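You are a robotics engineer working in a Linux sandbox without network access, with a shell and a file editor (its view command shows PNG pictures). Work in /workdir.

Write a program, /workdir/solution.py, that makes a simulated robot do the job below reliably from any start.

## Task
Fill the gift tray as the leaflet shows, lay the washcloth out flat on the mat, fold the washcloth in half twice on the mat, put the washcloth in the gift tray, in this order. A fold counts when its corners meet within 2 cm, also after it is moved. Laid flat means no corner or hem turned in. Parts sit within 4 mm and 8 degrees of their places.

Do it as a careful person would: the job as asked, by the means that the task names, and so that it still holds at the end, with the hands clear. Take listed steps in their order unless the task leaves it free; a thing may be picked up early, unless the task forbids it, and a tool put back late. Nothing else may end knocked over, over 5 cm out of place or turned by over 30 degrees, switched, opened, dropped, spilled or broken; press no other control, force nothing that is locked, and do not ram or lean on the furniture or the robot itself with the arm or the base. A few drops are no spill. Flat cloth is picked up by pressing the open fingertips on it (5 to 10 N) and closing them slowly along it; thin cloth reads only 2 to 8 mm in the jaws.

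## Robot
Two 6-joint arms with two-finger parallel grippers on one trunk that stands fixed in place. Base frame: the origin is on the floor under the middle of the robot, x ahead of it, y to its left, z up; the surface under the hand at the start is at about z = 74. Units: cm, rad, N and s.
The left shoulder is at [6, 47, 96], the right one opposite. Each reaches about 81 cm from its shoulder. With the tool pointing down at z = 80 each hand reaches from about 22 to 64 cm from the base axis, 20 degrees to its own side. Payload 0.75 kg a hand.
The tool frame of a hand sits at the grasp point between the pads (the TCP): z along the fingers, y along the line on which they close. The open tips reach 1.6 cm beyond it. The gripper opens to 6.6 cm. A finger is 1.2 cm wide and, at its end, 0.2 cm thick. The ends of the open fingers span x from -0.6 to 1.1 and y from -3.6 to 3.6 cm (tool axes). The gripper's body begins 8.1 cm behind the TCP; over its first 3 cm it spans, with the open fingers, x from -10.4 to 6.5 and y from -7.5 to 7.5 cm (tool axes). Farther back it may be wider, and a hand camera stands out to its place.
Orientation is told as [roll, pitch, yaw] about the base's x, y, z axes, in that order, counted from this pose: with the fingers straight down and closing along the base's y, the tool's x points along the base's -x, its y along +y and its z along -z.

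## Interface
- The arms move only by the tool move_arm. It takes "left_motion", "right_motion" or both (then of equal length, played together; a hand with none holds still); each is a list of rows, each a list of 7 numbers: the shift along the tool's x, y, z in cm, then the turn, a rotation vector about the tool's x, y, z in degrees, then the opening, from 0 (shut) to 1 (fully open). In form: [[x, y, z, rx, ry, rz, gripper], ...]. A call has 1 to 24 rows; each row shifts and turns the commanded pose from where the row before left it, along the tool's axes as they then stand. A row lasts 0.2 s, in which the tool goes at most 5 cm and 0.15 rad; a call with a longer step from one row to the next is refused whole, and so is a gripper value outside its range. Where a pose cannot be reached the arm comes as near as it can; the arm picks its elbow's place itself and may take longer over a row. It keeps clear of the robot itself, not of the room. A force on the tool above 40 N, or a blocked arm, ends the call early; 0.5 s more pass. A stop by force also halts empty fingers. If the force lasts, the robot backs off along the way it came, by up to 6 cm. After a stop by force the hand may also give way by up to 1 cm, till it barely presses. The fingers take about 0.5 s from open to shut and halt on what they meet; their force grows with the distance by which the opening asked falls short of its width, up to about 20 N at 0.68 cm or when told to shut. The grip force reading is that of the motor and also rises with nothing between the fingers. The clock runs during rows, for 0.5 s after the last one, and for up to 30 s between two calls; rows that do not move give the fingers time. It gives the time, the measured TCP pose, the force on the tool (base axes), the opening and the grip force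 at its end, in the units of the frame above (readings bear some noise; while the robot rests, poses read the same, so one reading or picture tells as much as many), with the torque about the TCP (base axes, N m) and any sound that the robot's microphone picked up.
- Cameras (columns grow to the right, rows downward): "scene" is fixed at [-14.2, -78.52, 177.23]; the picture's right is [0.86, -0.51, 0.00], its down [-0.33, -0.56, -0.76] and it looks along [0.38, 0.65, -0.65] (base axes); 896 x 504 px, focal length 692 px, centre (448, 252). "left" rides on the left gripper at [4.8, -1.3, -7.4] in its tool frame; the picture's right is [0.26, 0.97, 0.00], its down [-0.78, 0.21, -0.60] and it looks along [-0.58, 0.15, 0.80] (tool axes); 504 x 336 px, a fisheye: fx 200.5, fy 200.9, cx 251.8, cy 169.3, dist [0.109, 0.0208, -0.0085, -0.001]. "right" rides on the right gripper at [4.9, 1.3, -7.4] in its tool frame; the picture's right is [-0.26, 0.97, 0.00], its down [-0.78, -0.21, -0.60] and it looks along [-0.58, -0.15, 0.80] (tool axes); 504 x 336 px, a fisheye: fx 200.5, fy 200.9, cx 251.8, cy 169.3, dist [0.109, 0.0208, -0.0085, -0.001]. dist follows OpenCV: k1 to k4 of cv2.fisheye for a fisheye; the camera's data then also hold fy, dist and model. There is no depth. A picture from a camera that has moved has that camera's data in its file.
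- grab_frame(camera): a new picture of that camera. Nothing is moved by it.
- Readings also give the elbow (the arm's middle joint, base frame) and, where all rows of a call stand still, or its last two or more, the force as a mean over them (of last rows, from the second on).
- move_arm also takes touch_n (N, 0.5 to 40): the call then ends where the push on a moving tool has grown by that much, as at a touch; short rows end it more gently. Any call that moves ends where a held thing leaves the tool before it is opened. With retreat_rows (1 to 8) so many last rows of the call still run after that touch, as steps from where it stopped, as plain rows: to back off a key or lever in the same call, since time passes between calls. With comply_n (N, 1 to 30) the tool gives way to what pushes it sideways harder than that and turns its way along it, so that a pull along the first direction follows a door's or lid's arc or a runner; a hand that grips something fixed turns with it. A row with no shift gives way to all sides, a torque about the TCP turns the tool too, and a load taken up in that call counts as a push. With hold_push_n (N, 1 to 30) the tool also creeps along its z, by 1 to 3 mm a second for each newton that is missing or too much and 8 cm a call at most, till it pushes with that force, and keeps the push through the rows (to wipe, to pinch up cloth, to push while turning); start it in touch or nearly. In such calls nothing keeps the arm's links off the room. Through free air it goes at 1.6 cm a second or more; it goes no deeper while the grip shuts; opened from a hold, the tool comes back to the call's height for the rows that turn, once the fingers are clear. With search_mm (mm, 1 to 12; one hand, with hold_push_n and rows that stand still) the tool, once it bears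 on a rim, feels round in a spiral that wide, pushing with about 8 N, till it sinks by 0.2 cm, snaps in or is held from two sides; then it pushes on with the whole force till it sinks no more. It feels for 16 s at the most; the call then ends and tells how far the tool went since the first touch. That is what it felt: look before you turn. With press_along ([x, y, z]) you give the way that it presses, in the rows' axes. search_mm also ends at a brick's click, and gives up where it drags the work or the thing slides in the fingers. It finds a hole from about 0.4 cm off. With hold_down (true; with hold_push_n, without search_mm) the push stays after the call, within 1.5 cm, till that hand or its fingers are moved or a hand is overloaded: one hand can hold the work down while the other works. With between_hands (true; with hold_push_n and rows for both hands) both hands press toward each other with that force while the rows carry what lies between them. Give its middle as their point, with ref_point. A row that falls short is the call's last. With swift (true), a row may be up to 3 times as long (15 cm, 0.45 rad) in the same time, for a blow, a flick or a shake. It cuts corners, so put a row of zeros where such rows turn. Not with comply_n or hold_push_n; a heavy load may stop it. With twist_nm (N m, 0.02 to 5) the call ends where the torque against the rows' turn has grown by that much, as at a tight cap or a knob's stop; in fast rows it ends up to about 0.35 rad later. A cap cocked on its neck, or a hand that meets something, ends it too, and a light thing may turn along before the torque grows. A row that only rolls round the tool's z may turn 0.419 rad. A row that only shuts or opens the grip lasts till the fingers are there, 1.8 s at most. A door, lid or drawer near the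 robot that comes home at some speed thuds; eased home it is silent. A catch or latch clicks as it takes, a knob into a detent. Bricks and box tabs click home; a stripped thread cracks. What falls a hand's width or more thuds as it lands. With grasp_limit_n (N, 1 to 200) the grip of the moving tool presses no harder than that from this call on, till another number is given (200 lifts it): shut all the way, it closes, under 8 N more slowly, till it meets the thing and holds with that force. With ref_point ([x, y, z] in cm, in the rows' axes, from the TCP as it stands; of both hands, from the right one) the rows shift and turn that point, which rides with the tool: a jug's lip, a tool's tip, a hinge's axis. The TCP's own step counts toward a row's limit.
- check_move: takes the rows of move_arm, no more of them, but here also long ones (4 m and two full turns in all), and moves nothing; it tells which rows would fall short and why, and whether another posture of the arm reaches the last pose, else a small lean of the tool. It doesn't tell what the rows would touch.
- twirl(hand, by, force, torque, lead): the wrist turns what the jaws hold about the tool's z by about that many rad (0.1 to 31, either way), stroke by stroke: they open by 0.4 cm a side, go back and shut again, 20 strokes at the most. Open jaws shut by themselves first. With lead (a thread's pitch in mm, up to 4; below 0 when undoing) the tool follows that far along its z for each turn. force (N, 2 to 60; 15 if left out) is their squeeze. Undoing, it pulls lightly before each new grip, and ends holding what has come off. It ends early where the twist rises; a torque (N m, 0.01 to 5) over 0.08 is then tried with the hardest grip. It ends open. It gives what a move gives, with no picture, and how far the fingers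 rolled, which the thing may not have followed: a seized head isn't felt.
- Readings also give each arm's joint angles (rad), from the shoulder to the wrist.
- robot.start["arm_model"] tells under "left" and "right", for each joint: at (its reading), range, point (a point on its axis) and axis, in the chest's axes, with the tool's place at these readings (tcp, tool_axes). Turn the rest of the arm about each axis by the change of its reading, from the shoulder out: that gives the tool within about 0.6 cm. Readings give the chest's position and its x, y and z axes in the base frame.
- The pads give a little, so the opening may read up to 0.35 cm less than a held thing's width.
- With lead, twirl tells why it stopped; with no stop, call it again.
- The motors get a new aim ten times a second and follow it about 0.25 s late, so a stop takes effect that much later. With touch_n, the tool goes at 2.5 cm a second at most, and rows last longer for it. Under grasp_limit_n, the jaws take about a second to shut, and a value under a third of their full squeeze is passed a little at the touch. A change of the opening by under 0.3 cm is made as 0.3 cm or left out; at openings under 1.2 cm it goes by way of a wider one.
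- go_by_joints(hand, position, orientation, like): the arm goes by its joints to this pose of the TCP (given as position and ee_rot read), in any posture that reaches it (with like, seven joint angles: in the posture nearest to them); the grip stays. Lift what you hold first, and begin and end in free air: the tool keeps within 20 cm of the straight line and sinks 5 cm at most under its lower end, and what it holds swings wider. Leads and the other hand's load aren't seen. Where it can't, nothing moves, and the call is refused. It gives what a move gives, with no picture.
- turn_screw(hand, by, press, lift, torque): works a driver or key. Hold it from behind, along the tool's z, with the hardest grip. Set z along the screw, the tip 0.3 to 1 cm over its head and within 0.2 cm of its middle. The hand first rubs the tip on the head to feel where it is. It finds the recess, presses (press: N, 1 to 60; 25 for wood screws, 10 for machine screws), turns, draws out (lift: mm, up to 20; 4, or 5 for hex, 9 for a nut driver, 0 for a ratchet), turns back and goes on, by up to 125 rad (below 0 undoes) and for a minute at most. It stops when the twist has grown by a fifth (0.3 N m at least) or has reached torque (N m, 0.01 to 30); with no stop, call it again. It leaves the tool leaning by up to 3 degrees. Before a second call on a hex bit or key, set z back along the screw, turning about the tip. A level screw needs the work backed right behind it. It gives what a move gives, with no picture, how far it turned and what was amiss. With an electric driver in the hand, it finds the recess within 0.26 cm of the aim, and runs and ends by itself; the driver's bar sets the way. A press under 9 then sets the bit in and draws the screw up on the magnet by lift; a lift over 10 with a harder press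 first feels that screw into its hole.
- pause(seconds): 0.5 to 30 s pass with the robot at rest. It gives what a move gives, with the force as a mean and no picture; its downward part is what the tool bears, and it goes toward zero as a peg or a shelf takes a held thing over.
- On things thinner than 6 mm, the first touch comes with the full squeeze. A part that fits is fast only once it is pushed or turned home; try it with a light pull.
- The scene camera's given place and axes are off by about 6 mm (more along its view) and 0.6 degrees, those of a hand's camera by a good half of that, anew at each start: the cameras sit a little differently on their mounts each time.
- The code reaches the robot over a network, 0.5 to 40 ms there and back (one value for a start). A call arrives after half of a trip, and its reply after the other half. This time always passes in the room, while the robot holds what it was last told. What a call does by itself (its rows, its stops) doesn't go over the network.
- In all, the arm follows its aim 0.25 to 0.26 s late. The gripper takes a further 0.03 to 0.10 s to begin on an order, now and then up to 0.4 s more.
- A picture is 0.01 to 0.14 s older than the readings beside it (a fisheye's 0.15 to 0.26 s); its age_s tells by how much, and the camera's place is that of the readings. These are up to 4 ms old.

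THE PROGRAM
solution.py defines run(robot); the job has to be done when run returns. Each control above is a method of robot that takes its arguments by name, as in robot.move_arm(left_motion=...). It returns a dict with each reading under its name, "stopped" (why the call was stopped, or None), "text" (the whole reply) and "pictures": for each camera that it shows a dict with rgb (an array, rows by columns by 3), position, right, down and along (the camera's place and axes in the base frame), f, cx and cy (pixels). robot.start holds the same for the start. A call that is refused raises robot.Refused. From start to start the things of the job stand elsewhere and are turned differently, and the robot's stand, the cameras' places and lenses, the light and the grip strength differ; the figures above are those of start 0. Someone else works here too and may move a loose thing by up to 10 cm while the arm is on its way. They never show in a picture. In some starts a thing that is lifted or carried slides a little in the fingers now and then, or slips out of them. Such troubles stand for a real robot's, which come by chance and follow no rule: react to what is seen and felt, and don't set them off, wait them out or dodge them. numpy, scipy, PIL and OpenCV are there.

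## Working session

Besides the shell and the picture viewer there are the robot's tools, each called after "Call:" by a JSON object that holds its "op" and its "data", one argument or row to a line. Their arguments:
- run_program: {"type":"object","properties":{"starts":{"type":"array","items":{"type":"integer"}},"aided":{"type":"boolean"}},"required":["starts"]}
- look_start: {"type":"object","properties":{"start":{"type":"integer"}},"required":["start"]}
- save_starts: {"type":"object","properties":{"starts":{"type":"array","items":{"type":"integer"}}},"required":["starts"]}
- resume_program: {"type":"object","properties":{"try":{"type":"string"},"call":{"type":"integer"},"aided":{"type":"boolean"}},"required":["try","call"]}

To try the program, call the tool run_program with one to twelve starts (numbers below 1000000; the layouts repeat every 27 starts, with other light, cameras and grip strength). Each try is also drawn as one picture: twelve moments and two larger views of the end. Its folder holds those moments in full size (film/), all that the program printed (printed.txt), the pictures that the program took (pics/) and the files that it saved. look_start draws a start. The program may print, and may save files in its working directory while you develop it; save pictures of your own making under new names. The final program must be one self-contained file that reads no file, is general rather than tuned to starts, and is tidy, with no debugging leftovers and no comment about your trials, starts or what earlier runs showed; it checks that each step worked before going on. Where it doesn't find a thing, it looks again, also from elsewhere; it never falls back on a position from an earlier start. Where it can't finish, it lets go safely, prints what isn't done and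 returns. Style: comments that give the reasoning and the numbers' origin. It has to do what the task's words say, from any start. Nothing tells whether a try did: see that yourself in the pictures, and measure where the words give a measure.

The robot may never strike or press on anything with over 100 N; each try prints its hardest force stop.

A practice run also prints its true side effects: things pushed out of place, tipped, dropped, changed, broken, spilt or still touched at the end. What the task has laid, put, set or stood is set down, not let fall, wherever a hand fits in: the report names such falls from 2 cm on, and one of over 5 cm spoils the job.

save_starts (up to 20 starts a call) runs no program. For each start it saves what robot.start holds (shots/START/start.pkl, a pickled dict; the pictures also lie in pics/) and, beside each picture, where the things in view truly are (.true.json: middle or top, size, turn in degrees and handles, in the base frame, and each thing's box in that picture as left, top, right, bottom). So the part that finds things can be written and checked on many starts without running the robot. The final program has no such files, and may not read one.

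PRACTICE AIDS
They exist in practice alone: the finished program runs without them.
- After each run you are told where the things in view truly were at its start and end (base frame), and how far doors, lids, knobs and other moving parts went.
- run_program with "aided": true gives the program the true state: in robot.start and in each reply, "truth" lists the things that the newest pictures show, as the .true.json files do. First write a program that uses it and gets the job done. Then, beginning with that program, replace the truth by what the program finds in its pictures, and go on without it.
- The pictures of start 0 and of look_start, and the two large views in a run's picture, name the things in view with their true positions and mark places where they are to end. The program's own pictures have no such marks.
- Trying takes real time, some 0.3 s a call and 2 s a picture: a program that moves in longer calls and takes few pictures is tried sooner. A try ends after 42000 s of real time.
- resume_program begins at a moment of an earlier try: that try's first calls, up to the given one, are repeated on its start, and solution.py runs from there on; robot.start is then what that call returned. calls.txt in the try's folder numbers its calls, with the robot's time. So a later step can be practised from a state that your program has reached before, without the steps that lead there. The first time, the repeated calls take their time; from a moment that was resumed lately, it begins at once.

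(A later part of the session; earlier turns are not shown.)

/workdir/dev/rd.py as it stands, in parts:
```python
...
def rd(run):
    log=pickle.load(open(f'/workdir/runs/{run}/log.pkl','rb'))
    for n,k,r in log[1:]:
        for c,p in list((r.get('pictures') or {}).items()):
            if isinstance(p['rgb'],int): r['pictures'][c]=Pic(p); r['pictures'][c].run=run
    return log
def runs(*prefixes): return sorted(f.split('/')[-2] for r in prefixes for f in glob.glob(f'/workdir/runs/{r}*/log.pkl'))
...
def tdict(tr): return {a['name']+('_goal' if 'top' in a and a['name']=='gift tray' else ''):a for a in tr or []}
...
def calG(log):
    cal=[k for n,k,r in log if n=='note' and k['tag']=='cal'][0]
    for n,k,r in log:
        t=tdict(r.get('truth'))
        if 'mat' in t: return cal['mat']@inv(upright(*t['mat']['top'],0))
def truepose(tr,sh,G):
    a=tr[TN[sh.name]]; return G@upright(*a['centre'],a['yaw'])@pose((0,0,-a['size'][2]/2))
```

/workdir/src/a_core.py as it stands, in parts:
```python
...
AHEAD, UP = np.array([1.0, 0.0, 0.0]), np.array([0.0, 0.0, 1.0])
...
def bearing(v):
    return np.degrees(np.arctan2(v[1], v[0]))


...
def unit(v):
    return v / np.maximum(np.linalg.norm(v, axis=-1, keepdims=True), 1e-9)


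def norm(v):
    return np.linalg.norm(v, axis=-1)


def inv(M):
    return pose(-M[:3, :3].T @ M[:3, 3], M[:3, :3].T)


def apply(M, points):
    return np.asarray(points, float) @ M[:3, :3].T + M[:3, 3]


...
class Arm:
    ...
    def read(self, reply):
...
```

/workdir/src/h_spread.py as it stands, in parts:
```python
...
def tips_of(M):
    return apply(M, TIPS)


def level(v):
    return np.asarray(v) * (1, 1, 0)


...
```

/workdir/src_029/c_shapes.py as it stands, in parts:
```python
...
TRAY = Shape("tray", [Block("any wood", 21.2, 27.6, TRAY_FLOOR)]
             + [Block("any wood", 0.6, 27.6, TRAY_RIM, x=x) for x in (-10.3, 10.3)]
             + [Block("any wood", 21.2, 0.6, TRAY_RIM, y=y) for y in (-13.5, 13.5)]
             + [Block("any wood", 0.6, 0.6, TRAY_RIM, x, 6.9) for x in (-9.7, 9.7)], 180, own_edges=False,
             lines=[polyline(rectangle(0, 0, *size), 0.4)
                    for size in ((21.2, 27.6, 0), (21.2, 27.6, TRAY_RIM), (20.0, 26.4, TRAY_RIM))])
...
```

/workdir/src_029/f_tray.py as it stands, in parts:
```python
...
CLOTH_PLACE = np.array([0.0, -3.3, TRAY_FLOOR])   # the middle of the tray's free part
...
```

View /workdir/dev/v.png

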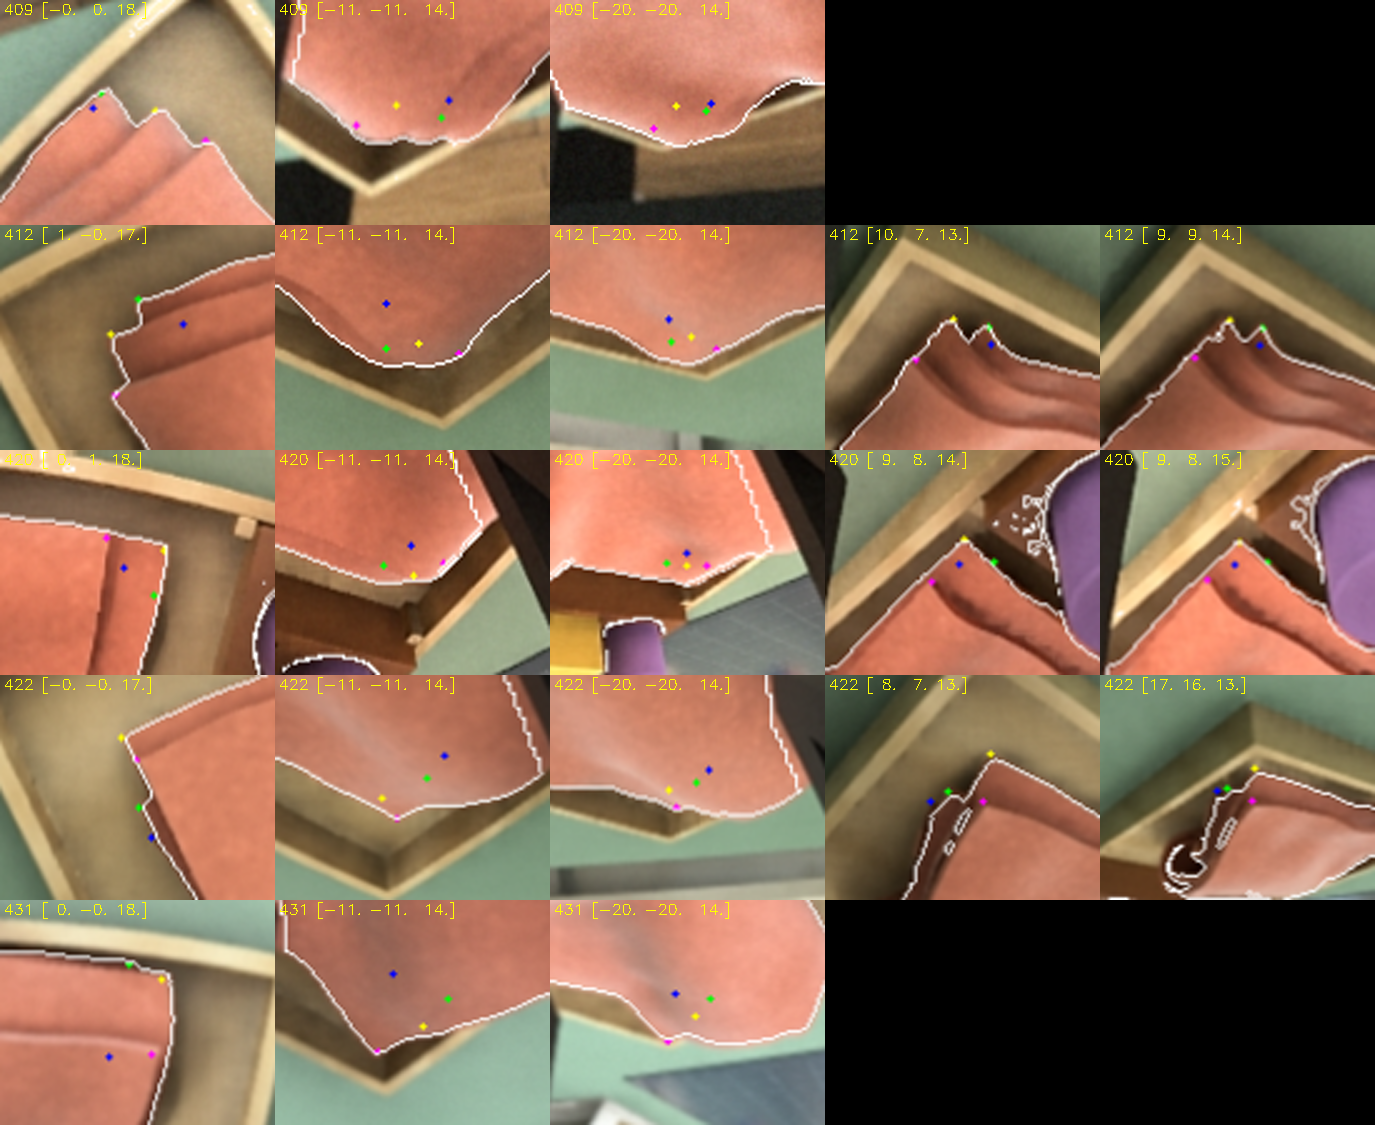

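```bash
cd /workdir; grep -n "CLOTH_PLACE =" -B1 src/*.py; grep -n "def obstacles" -A12 src/e_bench.py; grep -n "def make_way" -A14 src/e_bench.py; cat > dev/t_mid.py <<'E'
"""Where the packet's middle comes to lie relative to the fingertips"""
exec(open('/workdir/dev/rd.py').read())
def f(v): return '('+','.join(f'{x:5.1f}' for x in v)+')'
T={}
for run in runs(*sys.argv[1:]):
    S={}; log=rd(run); G=calG(log); tray=None
    for n,k,r in log:
        t=tdict(r.get('truth'))
        if 'gift tray' in t: tray=truepose(t,TRAY,G)
        if n!='note' or k['tag']!='state': continue
        S[k['name']]=k
        if k['name']=='cdone':
            M=S['claid']['tools']; M=min(M,key=lambda M:norm(tips_of(M)-S['claid']['tip'])); out=-unit(level(M[:3,2])); out=unit(level(M[:3,1]))*np.sign(out@M[:3,1])
            diag=level(k['C'].mean(0)-k['centre']); way=np.cross(UP,out); way*=np.sign(way@diag); A=np.c_[way,out]
            if cdist(k['C'][:,:2],k['C'][:,:2]).max()>3.6: continue
            v=k['variant']; row=np.r_[(S['claid']['tip']-k['centre'])@A,45-bearing(diag@A)]
            T.setdefault(v if v=='real' or k.get('mat') is None else v[0]+v[3],[]).append(row)
            if k.get('mat') is None: print(run[-3:],v,f(row),'in tray',f(apply(inv(tray),k['centre'])[:2]-CLOTH_PLACE[:2]),'corner',f(apply(inv(tray),k['C'].mean(0))[:2]-CLOTH_PLACE[:2]))
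for v,a in sorted(T.items(),key=lambda x:str(x[0])): print(v,len(a),f(np.mean(a,0)),f(np.std(a,0)))
E
python3 dev/t_mid.py 029
```

```text
src/f_tray.py-7-GIFTS = (SOAP, CANDLE, BOTTLE, BALM)
src/f_tray.py:8:CLOTH_PLACE = np.array([0.0, -3.3, TRAY_FLOOR])   # the middle of the tray's free part
135:    def obstacles(self, *but):
136-        return np.vstack([np.zeros((0, 3))] + [thing.points for thing in self.known(*but)])
137-
138-    @staticmethod
139-    def clashes(M, solids, points):
140-        """Whether solids in the tool frame would hold any of the points at the pose M."""
141-        return inside(apply(inv(M), points[norm(points - M[:3, 3]) < 22]), solids).any()
142-
143-    def solids(self, arm, width, margin):
144-        """The hand and a box round each thing that it carries, in the tool frame."""
145-        solids = hand_solids(width, margin)
146-        for thing in self.load(arm):
147-            to_thing = inv(thing.pose) @ arm.tool
190:    def make_way(self, arm, goal):
191-        """Parks an empty hand if it is within 32 cm of where the other one is going."""
192-        near = arm.side * (arm.tool[1, 3] - goal[1, 3]) < 32
193-        if near and not self.busy(arm) and norm(arm.tool[:3, 3] - self.parking(arm)[:3, 3]) > 3:
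194-            self.rise(arm)
195-            self.move(arm, self.parking(arm), speed=25)
196-
197-    # ---- looking
198-
199-    def area(self):
200-        """The table within reach; it ends 2.4 cm before the mat, and 70 cm either side of its middle."""
201-        x, y = self.mat[:2, 3]
202-        return (x - MAT_HALF - 1.4, max(-72, y - 66)), (68, min(60, y + 66))
203-
204-    def survey(self, turn=0.0):
409 real (  2.3,  4.0,-12.5) in tray (  1.7, -0.2) corner (  8.3, -6.0)
412 real (  2.5,  4.5,-15.0) in tray (  0.2, -0.7) corner (  6.5, -7.3)
414 real (  2.5,  4.0,-14.4) in tray (  0.2, -0.9) corner (  6.8, -7.8)
420 real (  3.2,  3.8,-16.0) in tray ( -1.3,  0.5) corner ( -8.0,  7.3)
422 real (  3.8,  5.5,-15.7) in tray ( -1.0,  0.9) corner (  5.0, -5.2)
422 real (  3.5,  4.7,-30.0) in tray ( -0.8, -0.2) corner (  7.0, -5.1)
431 real (  3.4,  3.6,-17.6) in tray (  2.0, -0.2) corner (  8.3, -6.3)
C0 6 ( -0.0,  3.5,  1.3) (  0.4,  1.1,  2.8)
C1 4 (  0.3,  4.2,  2.6) (  0.3,  0.5,  1.0)
D0 6 (  0.4,  6.2,-40.1) (  0.5,  1.2,  1.9)
D1 1 (  0.4,  5.5,-39.2) (  0.0,  0.0,  0.0)
F0 4 (  2.2,  3.8, -5.0) (  0.3,  0.6,  3.4)
F1 8 (  2.5,  3.1,  1.8) (  0.2,  0.8,  5.8)
N0 5 (  3.3,  4.6,-16.3) (  0.5,  0.7, 10.8)
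N1 7 (  4.1,  4.5, -5.9) (  0.4,  0.7,  6.8)
real 7 (  3.0,  4.3,-17.3) (  0.5,  0.6,  5.4)
```

```bash
cd /workdir; wc -l src/*.py; cat src/i_fold.py
```

```text
   449 src/a_core.py
   347 src/b_view.py
    97 src/c_shapes.py
   203 src/d_things.py
   543 src/e_bench.py
   313 src/f_tray.py
   104 src/g_outline.py
   114 src/h_layers.py
   346 src/h_spread.py
   266 src/i_fold.py
   175 src/j_job.py
    17 src/z_run.py
  2974 total


# ---------------------------------------------------------------------------
# Folding the cloth
# ---------------------------------------------------------------------------

# A scoop has one fingertip on the mat, so far outside a hem, and the other one on the cloth.
SCOOP_GAP = 1.17
# For the near hem and for the strip's end: the opening before the scoop, its distance from
# the corner, and how far beyond the fingertips the edge comes to lie when it is let go.
HEM_OPENING, HEM_INSET, HEM_UNROLL = 3.4, 2.5, 1.8
END_OPENING, END_INSET, END_UNROLL = 4.6, 7.2, 3.4


class Folder(Spreader):
    """Both hands make the first fold, which leaves a strip across the mat, open toward
    the robot. One hand makes the second: it lays the strip's near end on its far one."""

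    def __init__(self, robot):
        super().__init__(robot)
        self.cloth_at, self.held, self.misses = None, [], 0
        self.chance = np.random.default_rng(0)
        self.layers, self.open_corners = None, []

    def spread(self):
        """Returns the corners of the cloth, once it lies flat on the mat."""
        best, stalled = 0.0, 0
        for _ in range(30):
            outline = self.find_cloth()
            corners = outline.box()[0]
            if self.lies_flat(outline) and self.on_mat(corners) and self.ready_to_fold(corners):
                return corners
            best, stalled = (outline.area, 0) if outline.area > best + 30 else (best, stalled + 1)
            try:
                # A fold that four lays have not opened runs through the pinched tips.
                self.lay_again(outline, outline.tips(), stalled > 3 and best < 0.88 * CLOTH_SIDE ** 2)
                self.misses = 0
                if stalled > 3:
                    best, stalled = 0.0, 0
            except MISHAPS as reason:
                say("LOST", reason)
                self.put_down()
        raise Trouble("the washcloth could not be laid out flat")

    def folding_arm(self):
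        """The hand that makes the second fold, from its own side."""
        return self.nearest(self.mat[:3, 3])

    # ---- scooping up a hem

    @staticmethod
    def scooping(arm, point, inward, tilt, yaw=None):
        """A pose whose jaws close along a direction, with the fingers tilted that way."""
        if yaw is None:
            yaw = arm.azimuth(point) + wrap(bearing(inward) + 90 - arm.azimuth(point), 180)
        return arm.leaning(arm.hand(point, yaw, tilt, bearing(inward), TIPS), TIPS)

    @staticmethod
    def bearing_down(arm, M, opening):
        """A pose lowered till the lower fingertip presses on the mat with about 10 N. Against
        a table the arm gives 1 cm to 22 N at 45 cm from its shoulder, and to 10 N at 58 cm."""
        lowest = apply(M, [[x, side * opening / 2, TIP] for x in (-0.1, 0.9) for side in (1, -1)])[:, 2].min()
        depth = np.clip(0.45 * (norm((M[:3, 3] - arm.shoulder)[:2]) / 45) ** 3, 0.35, 0.9)
        return raised(M, MAT_TOP - depth - lowest)

    def scoop(self, targets, inward, opening, layers):
        """Presses one fingertip on the cloth and the other on the mat outside its hem, and shuts them."""
        for height, speed in ((3.0, 15), (2.0, 5)):
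            self.go({arm: [raised(M, height)] for arm, M in targets.items()}, speed)
        self.go({arm: [self.bearing_down(arm, M, opening)] for arm, M in targets.items()}, 4, free=False)
        self.stage("pressed")
        self.grip(list(targets), 0)
        self.go({arm: [arm.leaning(shifted(M, inward + 4.5 * UP), TIPS)] for arm, M in targets.items()}, 8)
        self.stage("lifted")
        if min(arm.width for arm in targets) < (layers - 0.5) * CLOTH_LAYER:
            raise Lost("a hand missed the washcloth's hem")

    # ---- the first fold

    def hem_corners(self, points):
        """Corners at the ends of a hem that faces the robot, for the left and the right hand."""
        aside = unit(level(points[0] - points[1]))
        return {arm: Corner(None, self.ground(point), np.cross(UP, aside), arm.side * aside) for arm, point in zip(self.arms, points)}

    def near_corners(self, corners):
        return self.hem_corners([corners[np.argmax(corners @ (-1, arm.side, 0))] for arm in self.arms])

    def hem_scoops(self, corners):
        return {arm: self.scooping(arm, corner.at(SCOOP_GAP - HEM_OPENING / 2, -HEM_INSET, 0), -corner.first, 5)
                for arm, corner in corners.items()}

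    def ready_to_fold(self, corners):
        scoops = self.hem_scoops(self.near_corners(corners))
        return not self.hands_meet(scoops) and all(arm.can(shifted(M, -0.4 * AHEAD - UP)) for arm, M in scoops.items())

    def over_hem(self, corners, span, back, height):
        """Poses for bringing the held hem down on the one that lies, counted from where the hands
        let go. The cloth gives back a fifth of the skew, and a skewed fold also slides sideways."""
        arm = self.folding_arm()
        tops = self.hem_corners([corner.at(1.25 * SKEW[int(side is not arm)], 0, 0) - 0.7 * corners[arm].second
                                 for side, corner in corners.items()])
        middle = sum(corner.at(-HEM_UNROLL, 0, 0) for corner in tops.values()) / 2
        return {side: [self.scooping(side, middle + corner.axes @ (-back, span / 2, height), -corner.first, 0)]
                for side, corner in tops.items()}

    def fold_once(self, corners):
        """Takes the near hem, lets the cloth hang, lays half of it down again away from the robot,
        and brings the held hem back onto the other one, which now lies nearest."""
        corners = self.near_corners(corners)
        self.go({arm: [self.scooping(arm, corner.at(-1, -HEM_INSET, 12), -corner.first, 0)] for arm, corner in corners.items()},
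                openings={arm: HEM_OPENING for arm in self.arms})
        for arm, corner in corners.items():
            corner.follow(self.look(arm))
        self.hem_stage("hem", corners)
        span = norm(corners[self.left].point - corners[self.right].point) - 2 * HEM_INSET - 0.2
        self.scoop(self.hem_scoops(corners), AHEAD, HEM_OPENING, 1)
        # The strip is to lie near the folding hand, but clear of the plate, and so far
        # inside the mat that the hanging hem does not catch on the mat's edge.
        x, y = self.mat[:2, 3]
        hem = np.array([max(28.4, x - 16.2), np.clip(6.5 * self.folding_arm().side, y - 2, y + 2), MAT_TOP])
        # The lower hem lands 3.7 cm nearer than it would if it were drawn taut.
        length = CLOTH_SIDE + SCOOP_GAP - HEM_OPENING
        holds = {arm: (arm.side * span / 2 * heading(90), -90 * arm.side) for arm in self.arms}
        paths = self.lay_paths(holds, hem + (length + 3.7) * AHEAD, AHEAD, length, 5)
        self.cloth_at, self.held = hem + CLOTH_SIDE / 4 * AHEAD, []
        self.go({arm: path[:1] for arm, path in paths.items()}, 14)
        self.go({arm: [path[1], self.carrying(arm, hem + holds[arm][0] + (length - 7.8, 0, 11), holds[arm][1])]
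                 for arm, path in paths.items()}, 14)
        corners = self.hem_corners([hem + side * CLOTH_SIDE / 2 * heading(90) for side in (1, -1)])
        self.go(self.over_hem(corners, span, 5.5, 9), 9)
        for arm, corner in corners.items():
            corner.follow(self.look(arm))
            # The hem's upper edge lies 0.3 cm above the mat, and is seen at a slant.
            corner.point = corner.point + 0.3 * level(arm.view.eye - corner.point) / (arm.view.eye - corner.point)[2]
        self.hem_stage("hlook", corners)
        corners = self.hem_corners([corner.point for corner in corners.values()])
        self.go(self.over_hem(corners, span, 1.4, 5.4), 9)
        self.go(self.over_hem(corners, span, 0, 1.6), 5)
        self.release(self.arms, corners[self.left].first, 3.5)
        self.hem_stage("hreleased")

    def hem_stage(self, *a, **k):
        pass

    # ---- seeing how the corners lie

    def eyeing(self, arm, eye, corner):
        """A pose with the camera at a place and a corner in free view, or None. Corners
        float by up to 3.5 cm, and the hand stays above that."""
        around = np.array([corner.at(*offset) for offset in itertools.product((-3.5, 1), (-3.5, 1), (0, 3))])
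        lens, found = arm.mount()[:3, 3], []
        leans = itertools.product((15, 30, 45), (bearing(corner.point - eye), arm.azimuth(eye)))
        for (tilt, lean), yaw in itertools.product([(0, 0), *leans], range(0, 360, 20)):
            M = arm.hand(eye, yaw, tilt, lean, lens)
            if apply(M, HAND_CORNERS)[:, 2].min() > corner.point[2] + 4.5:
                view = arm.view.moved_to(M)
                if view.at(view.clear, around).min() > 0.99:
                    # The lens is sharpest in the middle, and turning the wrist takes time.
                    turn = norm(rotvec(M[:3, :3].T @ arm.tool[:3, :3]))
                    found.append((norm(view.project(corner.point) - view.centre) / 100 + tilt / 60 + turn / 2, len(found), M))
        return next((M for _, _, M in sorted(found) if arm.can(M) and self.clear_of_things(raised(M, -1), FULL_OPEN)), None)

    def glance(self, arms, corner, offset):
        """A picture of a corner from an offset, by the first hand that can take it, or None.
        The eye comes nearer, and then looks more steeply, where the reach or the tray is in its way."""
        edges = [corner.at(*point, 0.3) for point in ((0, 0), (-2.5, 0), (0, -2.5))]
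        for slant, arm, scale in itertools.product(((1, 1), (1, 0.5), (0.5, 1), (0.5, 0.5)), arms, (1, 0.7)):
            eye = corner.at(*scale * np.r_[slant, 1] * offset)
            M = self.eyeing(arm, eye, corner) if not any(offset[:2]) or self.in_sight(eye, edges).all() else None
            if M is not None:
                self.travel(arm, M, FULL_OPEN)
                return self.look(arm)
        return None

    def inspect(self, corner, offsets):
        """Looks at a corner from above and then from low down, for the guesses to be fitted to."""
        arms = sorted(self.arms, key=lambda arm: -arm.side * corner.point[1])
        view = self.glance(arms, corner, (0, 0, 18))
        if view is None:
            raise Lost("the washcloth's corners are out of sight")
        sights = [corner.follow(view)]
        views = [self.glance(arms, corner, (*offset, 14)) for offset in offsets]
        self.layers.sights[corner.stage] = sights + list(filter(None, map(corner.sight, filter(None, views))))

    def measure(self, stages, way, out, length):
        """Finds the folded cloth, checks its size and notes its open corners, which are
        to face `out`, and along `way` or, at the strip's near end, against it."""
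        outline = self.find_cloth()
        corners = outline.box()[0]
        sides = corners - np.roll(corners, 1, axis=0)
        R = spin(np.average([wrap(bearing(side) - bearing(way), 90) for side in sides], weights=norm(sides)))
        way, out = R @ way, R @ out
        self.open_corners = []
        for stage in stages:
            first = -way if stage == NEAR_END else way
            self.open_corners.append(Corner(stage, self.ground(corners[np.argmax(corners @ (first + out))]), first, out))
        size = np.ptp(outline.points @ np.c_[way, out], axis=0)
        say("size", size, round(outline.area), bearing(way).round())
        # The corners' spread of up to 2 cm adds to a side, and the bulge of a fold takes 1 cm off.
        if np.abs(size - (length + 0.7, CLOTH_SIDE / 2 + 0.7)).max() > 2.3 or outline.area < 0.8 * size.prod():
            raise Lost("the washcloth is not folded in half")
        return outline

    def judge(self, least):
        self.layers.sift()
        say("odds", self.layers.odds())
        if self.layers.odds() < least:
            raise Lost("the washcloth's corners do not meet")

    def check_strip(self, least):
        self.layers = Layers(self.chance)
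        self.measure((FAR_END, NEAR_END), -self.folding_arm().side * heading(90), -AHEAD, CLOTH_SIDE)
        for corner in self.open_corners:
            self.inspect(corner, ((0, -16), (0, 14)))
        self.judge(least)

    def check_packet(self, stage, way, out, least):
        """Seen from inside, the top corner stands out most; from outside, the bottom one."""
        outline = self.measure((stage,), way, out, CLOTH_SIDE / 2)
        if not (self.in_tray(outline.points) if stage == IN_TRAY else self.on_mat(outline.points)):
            raise Lost("the washcloth does not lie in its place")
        self.inspect(*self.open_corners, [(offset, offset) for offset in (-11, -20, 8, 17)])
        self.judge(least)

    # ---- the second fold

    def fold_again(self):
        """Scoops up both layers at the strip's near end, with the outer finger on the mat, and
        lays them on the far end. All is measured from the middle between a corner's layers."""
        arm, (far, near) = self.folding_arm(), self.open_corners
        other, way, out = self.other(arm), far.first, far.second
        self.rise(arm)
        self.go({arm: [self.scooping(arm, near.at(-2, -2, 12), way, 0)], other: [other.viewing(far.point, 30, -other.side * 60, 12, 5)]},
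                openings={arm: END_OPENING, other: FULL_OPEN})
        start = self.layers.middle(near, self.look(arm))
        self.stage("before", start=start, d=way, h=-out)
        # At a tilt of 11 degrees the inner fingertip stands 0.9 cm high, as the two layers do.
        grip = start + (END_OPENING / 2 - SCOOP_GAP) * way - END_INSET * out
        self.scoop({arm: self.scooping(arm, grip, way, 11)}, way, END_OPENING, 2)
        # The pinch has drawn the strip along by about 2 cm.
        far.point = far.at(-2, 0, 0)
        goal = self.layers.middle(far, self.look(other))
        self.stage("goal", goal=goal)
        self.make_way(other, pose(goal))
        end = goal - END_UNROLL * way - (END_INSET - 0.1) * out
        # The arc stays inside the circle that the taut half would sweep, so nothing is dragged.
        arc = [self.scooping(arm, end - back * way + height * UP, -way, 0)
               for back, height in ((16.8, 7.5), (11.3, 10), (4.8, 9), (1.4, 5.7), (0, 2.6))]
        self.go({arm: arc[:-1]}, 9)
        self.go({arm: arc[-1:]}, 5)
        self.stage("down")
        self.cloth_at, self.open_corners = far.at(-7.5, -7.5, 0), [far]
        self.release([arm], way, 3.5)
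        self.stage("released")
        return way, out

    def unfold(self):
        """Lays the folded cloth out anew, by its top layer at the open corners."""
        corners, self.open_corners, self.held = self.open_corners, [], []
        outline = self.find_cloth()
        tips = [tip for tip in outline.tips() if any(norm(tip.point - corner.point) < 5 for corner in corners)]
        if tips and outline.area < 0.65 * CLOTH_SIDE ** 2:
            self.lay_again(outline, tips, layers=4 // len(corners))

    def stage(self, *a, **k):
        pass
```

```bash
cd /workdir; cat src/j_job.py src/z_run.py; cat dev/e18.py; cat dev/build.sh
```

```text
# ---------------------------------------------------------------------------
# Putting the folded cloth into the tray, and the job as a whole
# ---------------------------------------------------------------------------

# The packet is gripped at one open edge, so far inside its open corners along and across that
# edge. Laid down again, its middle trails so far behind the fingertips, and since it hung
# from off its middle, it has turned by so many degrees.
PACKET_GRIP, PACKET_MIDDLE, PACKET_TURN = np.array([-2.6, -2.25]), np.array([2.7, 4.7]), 16
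# The fingertips' way along that edge's direction, their height and their tilt. They rise over
# the packet, so that it is not dragged, and come down trailing it, so that nothing turns under.
PACKET_LIFT = ((-1, 3.2, 25), (-3.8, 6.3, 20), (-10, 11, 10), (-10.5, 16, 5))
PACKET_LAY = ((-12.7, 16.5, 5), (-10.9, 11.5, 10), (-3.8, 6.3, 20), (-1, 3.2, 25), (0, 1.5, 25))
# The opening and the tilt, step by step, as the jaws close on it.
PACKET_CLOSING = ((FULL_OPEN, 12), (4.4, 17), (2.3, 26))
PACKET_HANG = 17.5   # from the grip to the farthest corner
PACKET_WIDTH = 4.4 * CLOTH_LAYER   # the least that the jaws read on four layers with a little slack
# How sure it has to be that the corners meet, the first, second, ... time that the cloth is folded.
LEAST_ODDS = (0.8, 0.8, 0.7, 0.5, 0.0)


class Worker(Folder):

    def packet_path(self, point, out, yaw, steps):
        return [self.scooping(self.right, point + along * out + height * UP, -out, tilt, yaw) for along, height, tilt in steps]

    def roll_on(self, path):
        """The right wrist's widest roll on a path; None if it is out of reach or passes the roll's end."""
        rolls = [self.right.solve(M)[5] for M in path] if self.right.can(*path) else None
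        return np.abs(rolls).max() if rolls and np.ptp(rolls) < 2 else None

    def tray_lays(self, corner, yaw):
        """For a grip with some yaw, the ways to lay the packet into the tray, as cost, path and
        the directions that the open edges then face. The open corner is best seen if it points
        away from the insert and to where the hand can go."""
        tray, found = self.things[TRAY].pose, []
        centre, askew = apply(tray, CLOTH_PLACE), PACKET_TURN * np.linalg.det(corner.axes)
        for turn in (0, 180, -90):
            change = yaw_of(tray) + turn - askew - bearing(corner.second)
            way, out = spin(change) @ corner.first, spin(change) @ corner.second
            path = self.packet_path(centre + PACKET_MIDDLE @ (way, out), out, yaw + change, PACKET_LAY)
            roll = self.roll_on(path + [self.right.leaning(shifted(path[-1], 2 * out + UP), TIPS)])
            if roll is not None and all(self.clear_of_things(M, 4.5 if M is path[-1] else 1.5) for M in path):
                eye = centre + 17 * (way + out)
                awkward = max(0.0, 22 - eye[0], norm((eye - self.right.shoulder)[:2]) - 52) / 5 + 2 * (way @ tray[:3, 1] > 0.5)
                found.append((roll / 4 + awkward, path, way, out))
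        return found

    def packet_yaw(self, corner):
        """The right hand's yaw for taking the packet to the tray, and a pose for looking at it first."""
        arm, out, plans = self.right, corner.second, []
        for yaw in bearing(out) + np.array([90, -90]):
            path = self.packet_path(corner.at(*PACKET_GRIP - 0.6, 0), out, yaw, ((0, -1, 12), (0, -1, 26)) + PACKET_LIFT)
            above = arm.viewing(corner.at(-1, -1, 0), 21, yaw, 0, 5)
            roll = None if above is None else self.roll_on([above] + path)
            if roll is not None:
                plans += [(cost + roll / 4 + 5 * (roll > 2.85), yaw, above) for cost, *_ in self.tray_lays(corner, yaw)]
        if not plans:
            raise Lost("the washcloth cannot be carried to the tray")
        return min(plans, key=lambda plan: plan[0])[1:]

    def take_packet(self, corner):
        """Scoops up all four layers; returns the hand's yaw. The jaws close by steps while the hand
        tilts, so that the outer finger stays on the mat and the inner one does not ruck the top layer."""
        arm, out = self.right, corner.second
        for last in (False, False, True):
            yaw, above = self.packet_yaw(corner)
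            self.travel(arm, above, FULL_OPEN)
            point = self.layers.middle(corner, self.look(arm)) + PACKET_GRIP @ (corner.first, out)
            self.stage("cbefore", arm)
            self.go({arm: self.packet_path(point, out, yaw, ((0, 7, 12), (0, 3.6, 12)))}, 15)
            self.go({arm: self.packet_path(point, out, yaw, ((0, 2.6, 12),))}, 5)
            for opening, tilt in PACKET_CLOSING:
                M = self.bearing_down(arm, self.scooping(arm, point, -out, tilt, yaw), opening)
                # As the cloth buckles between the jaws, the robot may take it for lost and stop.
                any(self.move_both({arm: [M]}, 4, {arm: opening}, free=False) for _ in range(2))
            self.grip(arm, 0)
            self.stage("cshut", arm)
            # If the lowest layer was missed, the cloth springs back when it is let go.
            if arm.width > (3.5 * CLOTH_LAYER if last else PACKET_WIDTH):
                self.go({arm: self.packet_path(point, out, yaw, PACKET_LIFT)}, 12)
                self.stage("chang", arm)
                return yaw
            self.release([arm], opening=FULL_OPEN)
        raise Lost("the pinch did not take all four layers")

    def tray_stayed(self, view):
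        """Whether bare ground begins within 1.2 cm of each wall that shows past the hanging cloth."""
        ground, clear = view.mask("table") | view.mask("mat"), view.clear & ~view.mask("cloth")
        corners = apply(self.things[TRAY].pose, rectangle(0, 0, *TRAY.size[:2], TRAY_RIM))
        for start, end in zip(corners, np.roll(corners, -1, axis=0)):
            outer, inner = (np.linspace(start, end, 20)[2:-2] + side * np.cross(unit(end - start), UP) for side in (1.2, -1.2))
            shown = (np.minimum(view.at(clear, outer), view.at(clear, inner)) > 0.99) & self.in_sight(view.eye, outer)
            right = view.at(ground, outer) - view.at(ground, inner) > 0.5
            say("wall", shown.sum(), right[shown].sum())
            if shown.sum() > 5 and right[shown].mean() < 0.3:
                return False
        return True

    def over_tray(self, corner, yaw):
        """Brings the hanging packet over the gifts to where it is to come down; returns that lay."""
        arm, lays = self.right, self.tray_lays(corner, yaw)
        if not lays:
            raise Lost("the tray is out of reach")
        _, path, way, out = min(lays, key=lambda lay: lay[0])
        height = self.top(self.things[TRAY]) + PACKET_HANG
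        self.go({arm: [arm.leaning(raised(M, height - tips_of(M)[2]), TIPS) for M in (arm.tool, path[0])]}, 15)
        return path, way, out

    def put_in_tray(self):
        """Returns the directions that the packet's open edges face in the tray."""
        arm, (corner,), tray = self.right, self.open_corners, self.things[TRAY]
        yaw = self.take_packet(corner)
        path, way, out = self.over_tray(corner, yaw)
        if not self.tray_stayed(self.look(arm)):
            self.find(tray)
            path, way, out = self.over_tray(corner, yaw)
        self.go({arm: path}, 10)
        self.stage("claid", arm)
        self.cloth_at = apply(tray.pose, CLOTH_PLACE)
        self.release([arm], 1.5 * out, 4.5)
        self.stage("cdone", arm)
        # The cloth may have drawn the tray along.
        self.spot(tray, self.views_of(arm, tray.middle, 30), self.around(tray.middle))
        self.cloth_at = apply(tray.pose, CLOTH_PLACE)
        return way, out

    def do_cloth(self):
        """Cloth does not fold the same way twice. So it is unfolded and done again till its corners
        are likely to meet in the tray, and the more often it has been folded, the less is asked."""
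        self.cloth_at, self.cloth_points = self.cloth_points.mean(0), np.zeros((0, 3))
        odds = list(LEAST_ODDS)
        for _ in range(12):
            try:
                if self.open_corners:
                    self.unfold()
                self.fold_once(self.spread())
                least = odds.pop(0) if odds else 0.0
                # While steps are still to come, their scatter keeps the odds down.
                self.check_strip(0.5 * least)
                self.check_packet(ON_MAT, *self.fold_again(), 0.7 * least)
                return self.check_packet(IN_TRAY, *self.put_in_tray(), least)
            except MISHAPS as reason:
                say("LOST", repr(reason))
                self.put_down()
        raise Trouble("the washcloth could not be folded and put into the tray")

    def check_gifts(self):
        """Puts back any gift that the cloth or a hand has since knocked out of its pocket."""
        insert, doubtful = self.things[INSERT], GIFTS
        for distance in (24, 19):
            views = self.views_of(self.right, insert.middle, distance) if doubtful else []
            if any(self.refit(insert, view) for view in views):
                doubtful = [shape for shape in doubtful if not self.seated(shape, views)]
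        for shape in doubtful:
            gift, seat = self.things[shape], insert.pose @ SEATS[shape]
            self.find(gift, fallen=True)
            if norm((gift.pose - seat)[:3, 3]) > 1.2 or lean_of(gift.pose) > 20:
                self.persist(gift, lambda: self.pack(shape))

    def stand_clear(self):
        """Sets down whatever the hands still hold, opens them, and takes them away."""
        for arm in self.arms:
            for thing in self.load(arm):
                if thing.carrier is arm:
                    with contextlib.suppress(Trouble, *MISHAPS):
                        self.set_down(arm, thing, thing.origin)
        if self.cloth_at is not None:
            with contextlib.suppress(Trouble, *MISHAPS):
                self.put_down()
        for arm in self.arms:
            with contextlib.suppress(Trouble):
                self.rise(arm)
                self.travel(arm, self.parking(arm), FULL_OPEN)


def run(robot):
    worker = Worker(robot)
    to_do = ["filling the gift tray", "laying the washcloth flat, folding it twice and putting it in the tray",
             "checking that the gifts are still in their places"]
    try:
        worker.mat, views = calibrate(worker)
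        worker.take_stock(views)
        for step in (worker.fill_tray, worker.do_cloth, worker.check_gifts):
            step()
            to_do.pop(0)
        if worker.layers.odds() < 0.5:
            print("In doubt: the washcloth's corners may lie more than 2 cm apart.")
    except (Trouble, *MISHAPS) as reason:
        print(f"Stopped, because {reason}. Not done: {'; '.join(to_do)}.")
    worker.stand_clear()
# ---- whole pipeline with truth logging ----
LIMIT = 1280
ORDER = [4, 7, 9, 15, 17, 18, 20, 26, 12]
class TimeUp(Exception): pass
def cloth_truth():
    w = LOG.truth['washcloth']; return apply(G, w['own_corners']), w['lies_open']
def report(tag, **k):
    C, o = cloth_truth(); LOG.note('state', name=tag, C=C, open=o, B=apply(G, LOG.truth['washcloth']['corners']), centre=apply(G, LOG.truth['washcloth']['centre']), **k); return C
_see = Spreader.see_cloth
def see_cloth(self):
    if LOG.time > LIMIT + (70 if self.late else -60): raise TimeUp()
    n = LOG.n; o = _see(self)
    if o is not None: LOG.note('outline', first=n, points=o.points, real=o.real, truth=cloth_truth())
    report('seen'); return o
Spreader.see_cloth = see_cloth
Folder.late = False; Folder.order = None; Folder.variant = 0
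def stage(self, tag, arm=None, **k):
    arm = arm or self.folding_arm(); A = self.folding_arm(); both = (A, self.other(A))
    report(tag, tip=tips_of(arm.tool), w=arm.width, F=arm.force, lean=round(lean_of(arm.tool)), order=self.order, variant=self.variant, tools=[a.tool for a in both], ws=[a.width for a in both], Fs=[a.force for a in both], **k)
Folder.stage = stage
def hem_stage(self, tag, corners=None):
    A = self.folding_arm(); self.stage(tag, seen=corners and [corners[a].point for a in (A, self.other(A))])
Folder.hem_stage = hem_stage
_spread, _inspect, _judge, _take = Folder.spread, Folder.inspect, Folder.judge, Worker.take_packet
def spread(self):
    self.late = False; corners = _spread(self); C = report('FLAT'); self.late = True
    side = self.folding_arm().side; self.order = [int(np.argmax(C[:, :2] @ v)) for v in ((1, side), (1, -side), (-1, -side), (-1, side))]
    return corners
def inspect(self, corner, offsets):
    n = LOG.n; report('preinspect'); _inspect(self, corner, offsets)
    report('inspect', first=n, stage=corner.stage, point=corner.point, axes=corner.axes, order=self.order, sights=self.layers.sights[corner.stage])
def judge(self, least):
    _judge(self, 0); report('judge', odds=self.layers.odds(), misfit=np.median(self.layers.misfit(self.layers.luck)), stages=list(self.layers.sights))
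    if self.layers.odds() < 0.02 and IN_TRAY not in self.layers.sights and ON_MAT not in self.layers.sights: raise Lost('bad strip')
Folder.spread, Folder.inspect, Folder.judge = spread, inspect, judge
CLOSINGS = dict(Q=((6.6, 12), (4.4, 17), (2.3, 26)), P=((6.6, 8.5), (4.4, 13), (2.3, 25)))
GRIPS_X = dict(N=(2.0, 17), F=(4.0, 13), C=(7.0, 0), D=(None, 0))
def true_gap(): C = cloth_truth()[0][:, :2]; return cdist(C, C).max()
def true_frame(p):
    C = cloth_truth()[0]; centre = p.ground(apply(G, LOG.truth['washcloth']['centre'])); m = p.ground(C.mean(0))
    return C, m, centre, unit(level(m - centre))
def exp_carry(p, det, home, grip, closing, release, follow):
    arm = p.right; C, m, centre, diag = true_frame(p); way, out = spin(-45 * det) @ diag, spin(45 * det) @ diag
    X, turn = GRIPS_X[grip]; turn = turn * det
    d, k = (diag, 1.25) if grip == 'D' else (out, 1.0)
    edge = ((C - m) @ d).max(); point = m + (edge - 2.9) * d if grip == 'D' else m - X * way + (edge - 2.55) * d
    def scaled(steps): return [(a * k, 1.5 + (h - 1.5) * k, t) for a, h, t in steps]
    back = wrap(home[1] - bearing(diag)); plans = []
    for yaw in bearing(d) + np.array([90, -90]):
        for change, end in ((back - turn, home[0] + spin(back - turn * 0) @ (point - centre) - 0.7 * d), (0, point)):
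            e = spin(change) @ d; steps = scaled(PACKET_LAY); f = turn * follow
            lay = p.packet_path(end, e, yaw + change, steps[:2]) + p.packet_path(end, spin(f / 2) @ e, yaw + change + f / 2, steps[2:3]) + p.packet_path(end, spin(f) @ e, yaw + change + f, steps[3:])
            roll = p.roll_on(p.packet_path(point, d, yaw, [(0, -1, 12), (0, -1, 26)] + scaled(PACKET_LIFT)) + lay)
            if roll is not None: plans.append((roll + 3 * (change == 0), yaw, lay, end, spin(f) @ e, yaw + change + f))
    if not plans: say('cannot carry', grip); return
    _, yaw, lay, end, e, last = min(plans, key=lambda plan: plan[0])
    p.variant = grip + closing + str(release) + str(follow)
    p.travel(arm, p.packet_path(point, d, yaw, ((0, 8, 12),))[0], FULL_OPEN); p.stage('cbefore', arm, det=det, point=point, d=d)
    p.go({arm: p.packet_path(point, d, yaw, ((0, 3.6, 12),))}, 15); p.go({arm: p.packet_path(point, d, yaw, ((0, 2.6, 12),))}, 5)
    for opening, tilt in CLOSINGS[closing]:
        M = p.bearing_down(arm, p.scooping(arm, point, -d, tilt, yaw), opening)
        any(p.move_both({arm: [M]}, 4, {arm: opening}, free=False) for _ in range(2)); p.stage('cstep', arm)
    p.grip(arm, 0); p.stage('cshut', arm)
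    if arm.width < 0.95:
        p.release([arm], opening=FULL_OPEN); p.stage('cundone', arm); return
    p.go({arm: p.packet_path(point, d, yaw, scaled(PACKET_LIFT))}, 12); p.stage('chang', arm)
    p.go({arm: lay}, 10); p.stage('claid', arm)
    if release:
        for opening, tilt in ((2.3, 26), (4.4, 18), (6.6, 14)):
            M = raised(p.bearing_down(arm, p.scooping(arm, end, -e, tilt, last), opening), 0.5)
            any(p.move_both({arm: [M]}, 4, {arm: opening}, free=False) for _ in range(2))
        p.release([arm], 0.5 * e, FULL_OPEN)
    else: p.release([arm], 1.5 * e, 4.5)
    p.stage('cdone', arm, mat=True)
def exp_carries(p, count, limit):
    det = round(np.linalg.det(p.open_corners[0].axes)); C, m, centre, diag = true_frame(p); home = centre + 0.7 * AHEAD, bearing(diag)
    p.make_way(p.left, pose(centre))
    for _ in range(count):
        if true_gap() > limit or LOG.time > LIMIT + 90: break
        k = p.count; p.count += 1
        exp_carry(p, det, home, 'NDFC'[(k + p.index) % 4], 'QP'[(k + p.index // 2 + k // 4) % 2], (k // 2 + p.index // 4) % 2, int(p.chance.integers(2)))
    p.variant = 'real'; p.cloth_at = true_frame(p)[2]
_check = Folder.check_packet
def check_packet(self, stage, way, out, least):
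    if stage == ON_MAT and not self.tried:
        self.tried = True; exp_carries(self, 4, 2.5); self.layers.sights = {}
    return _check(self, stage, way, out, least)
Folder.check_packet = check_packet
def cloth_main(p, lay):
    p.index = ORDER.index(lay) if lay in ORDER else lay; p.count, p.tried = 0, False; p.chance = np.random.default_rng(lay)
    p.do_cloth(); LOG.grab_frame(camera='scene'); report('DONE'); print('done', round(LOG.time))
    p.check_gifts(); audit(p, 'checked')
    while LOG.time < LIMIT - 100:
        try:
            p.late = False
            if p.open_corners: say('UNFOLD'); p.unfold()
            p.fold_once(p.spread()); p.layers = Layers(p.chance)
            p.measure((FAR_END, NEAR_END), -p.folding_arm().side * heading(90), -AHEAD, CLOTH_SIDE)
            p.fold_again(); exp_carries(p, 8, 3.0)
        except MISHAPS as e:
            say('LOST', repr(e)); p.put_down()
def main(robot):
    global G
    p = Worker(robot); p.mat, views = calibrate(p); lay = layout()
    LOG.note('cal', mat=p.mat, errors={a.name: a.errors for a in p.arms}, mounts={a.name: a.mounts for a in p.arms})
    G = p.mat @ inv(upright(*LOG.truth['mat']['top'], 0))
    p.take_stock(views); audit(p, 'stock')
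    try: p.fill_tray(); audit(p, 'filled'); print('filled', round(LOG.time))
    except Trouble as e:
        say('RIGID FAILED', traceback.format_exc()); print('RIGID', e); p.stand_clear()
    try: cloth_main(p, lay)
    except TimeUp: pass
    except Trouble as e: say('CLOTH FAILED', traceback.format_exc()); print('CLOTH', e)
    p.stand_clear()
run = logged(main)
#!/bin/bash
cd /workdir; cat src/[a-y]_*.py dev/log.py dev/xc.py "$@" > solution.py; python3 -c "import ast;ast.parse(open('solution.py').read())" && python3 -m pyflakes solution.py 2>/dev/null | head
```

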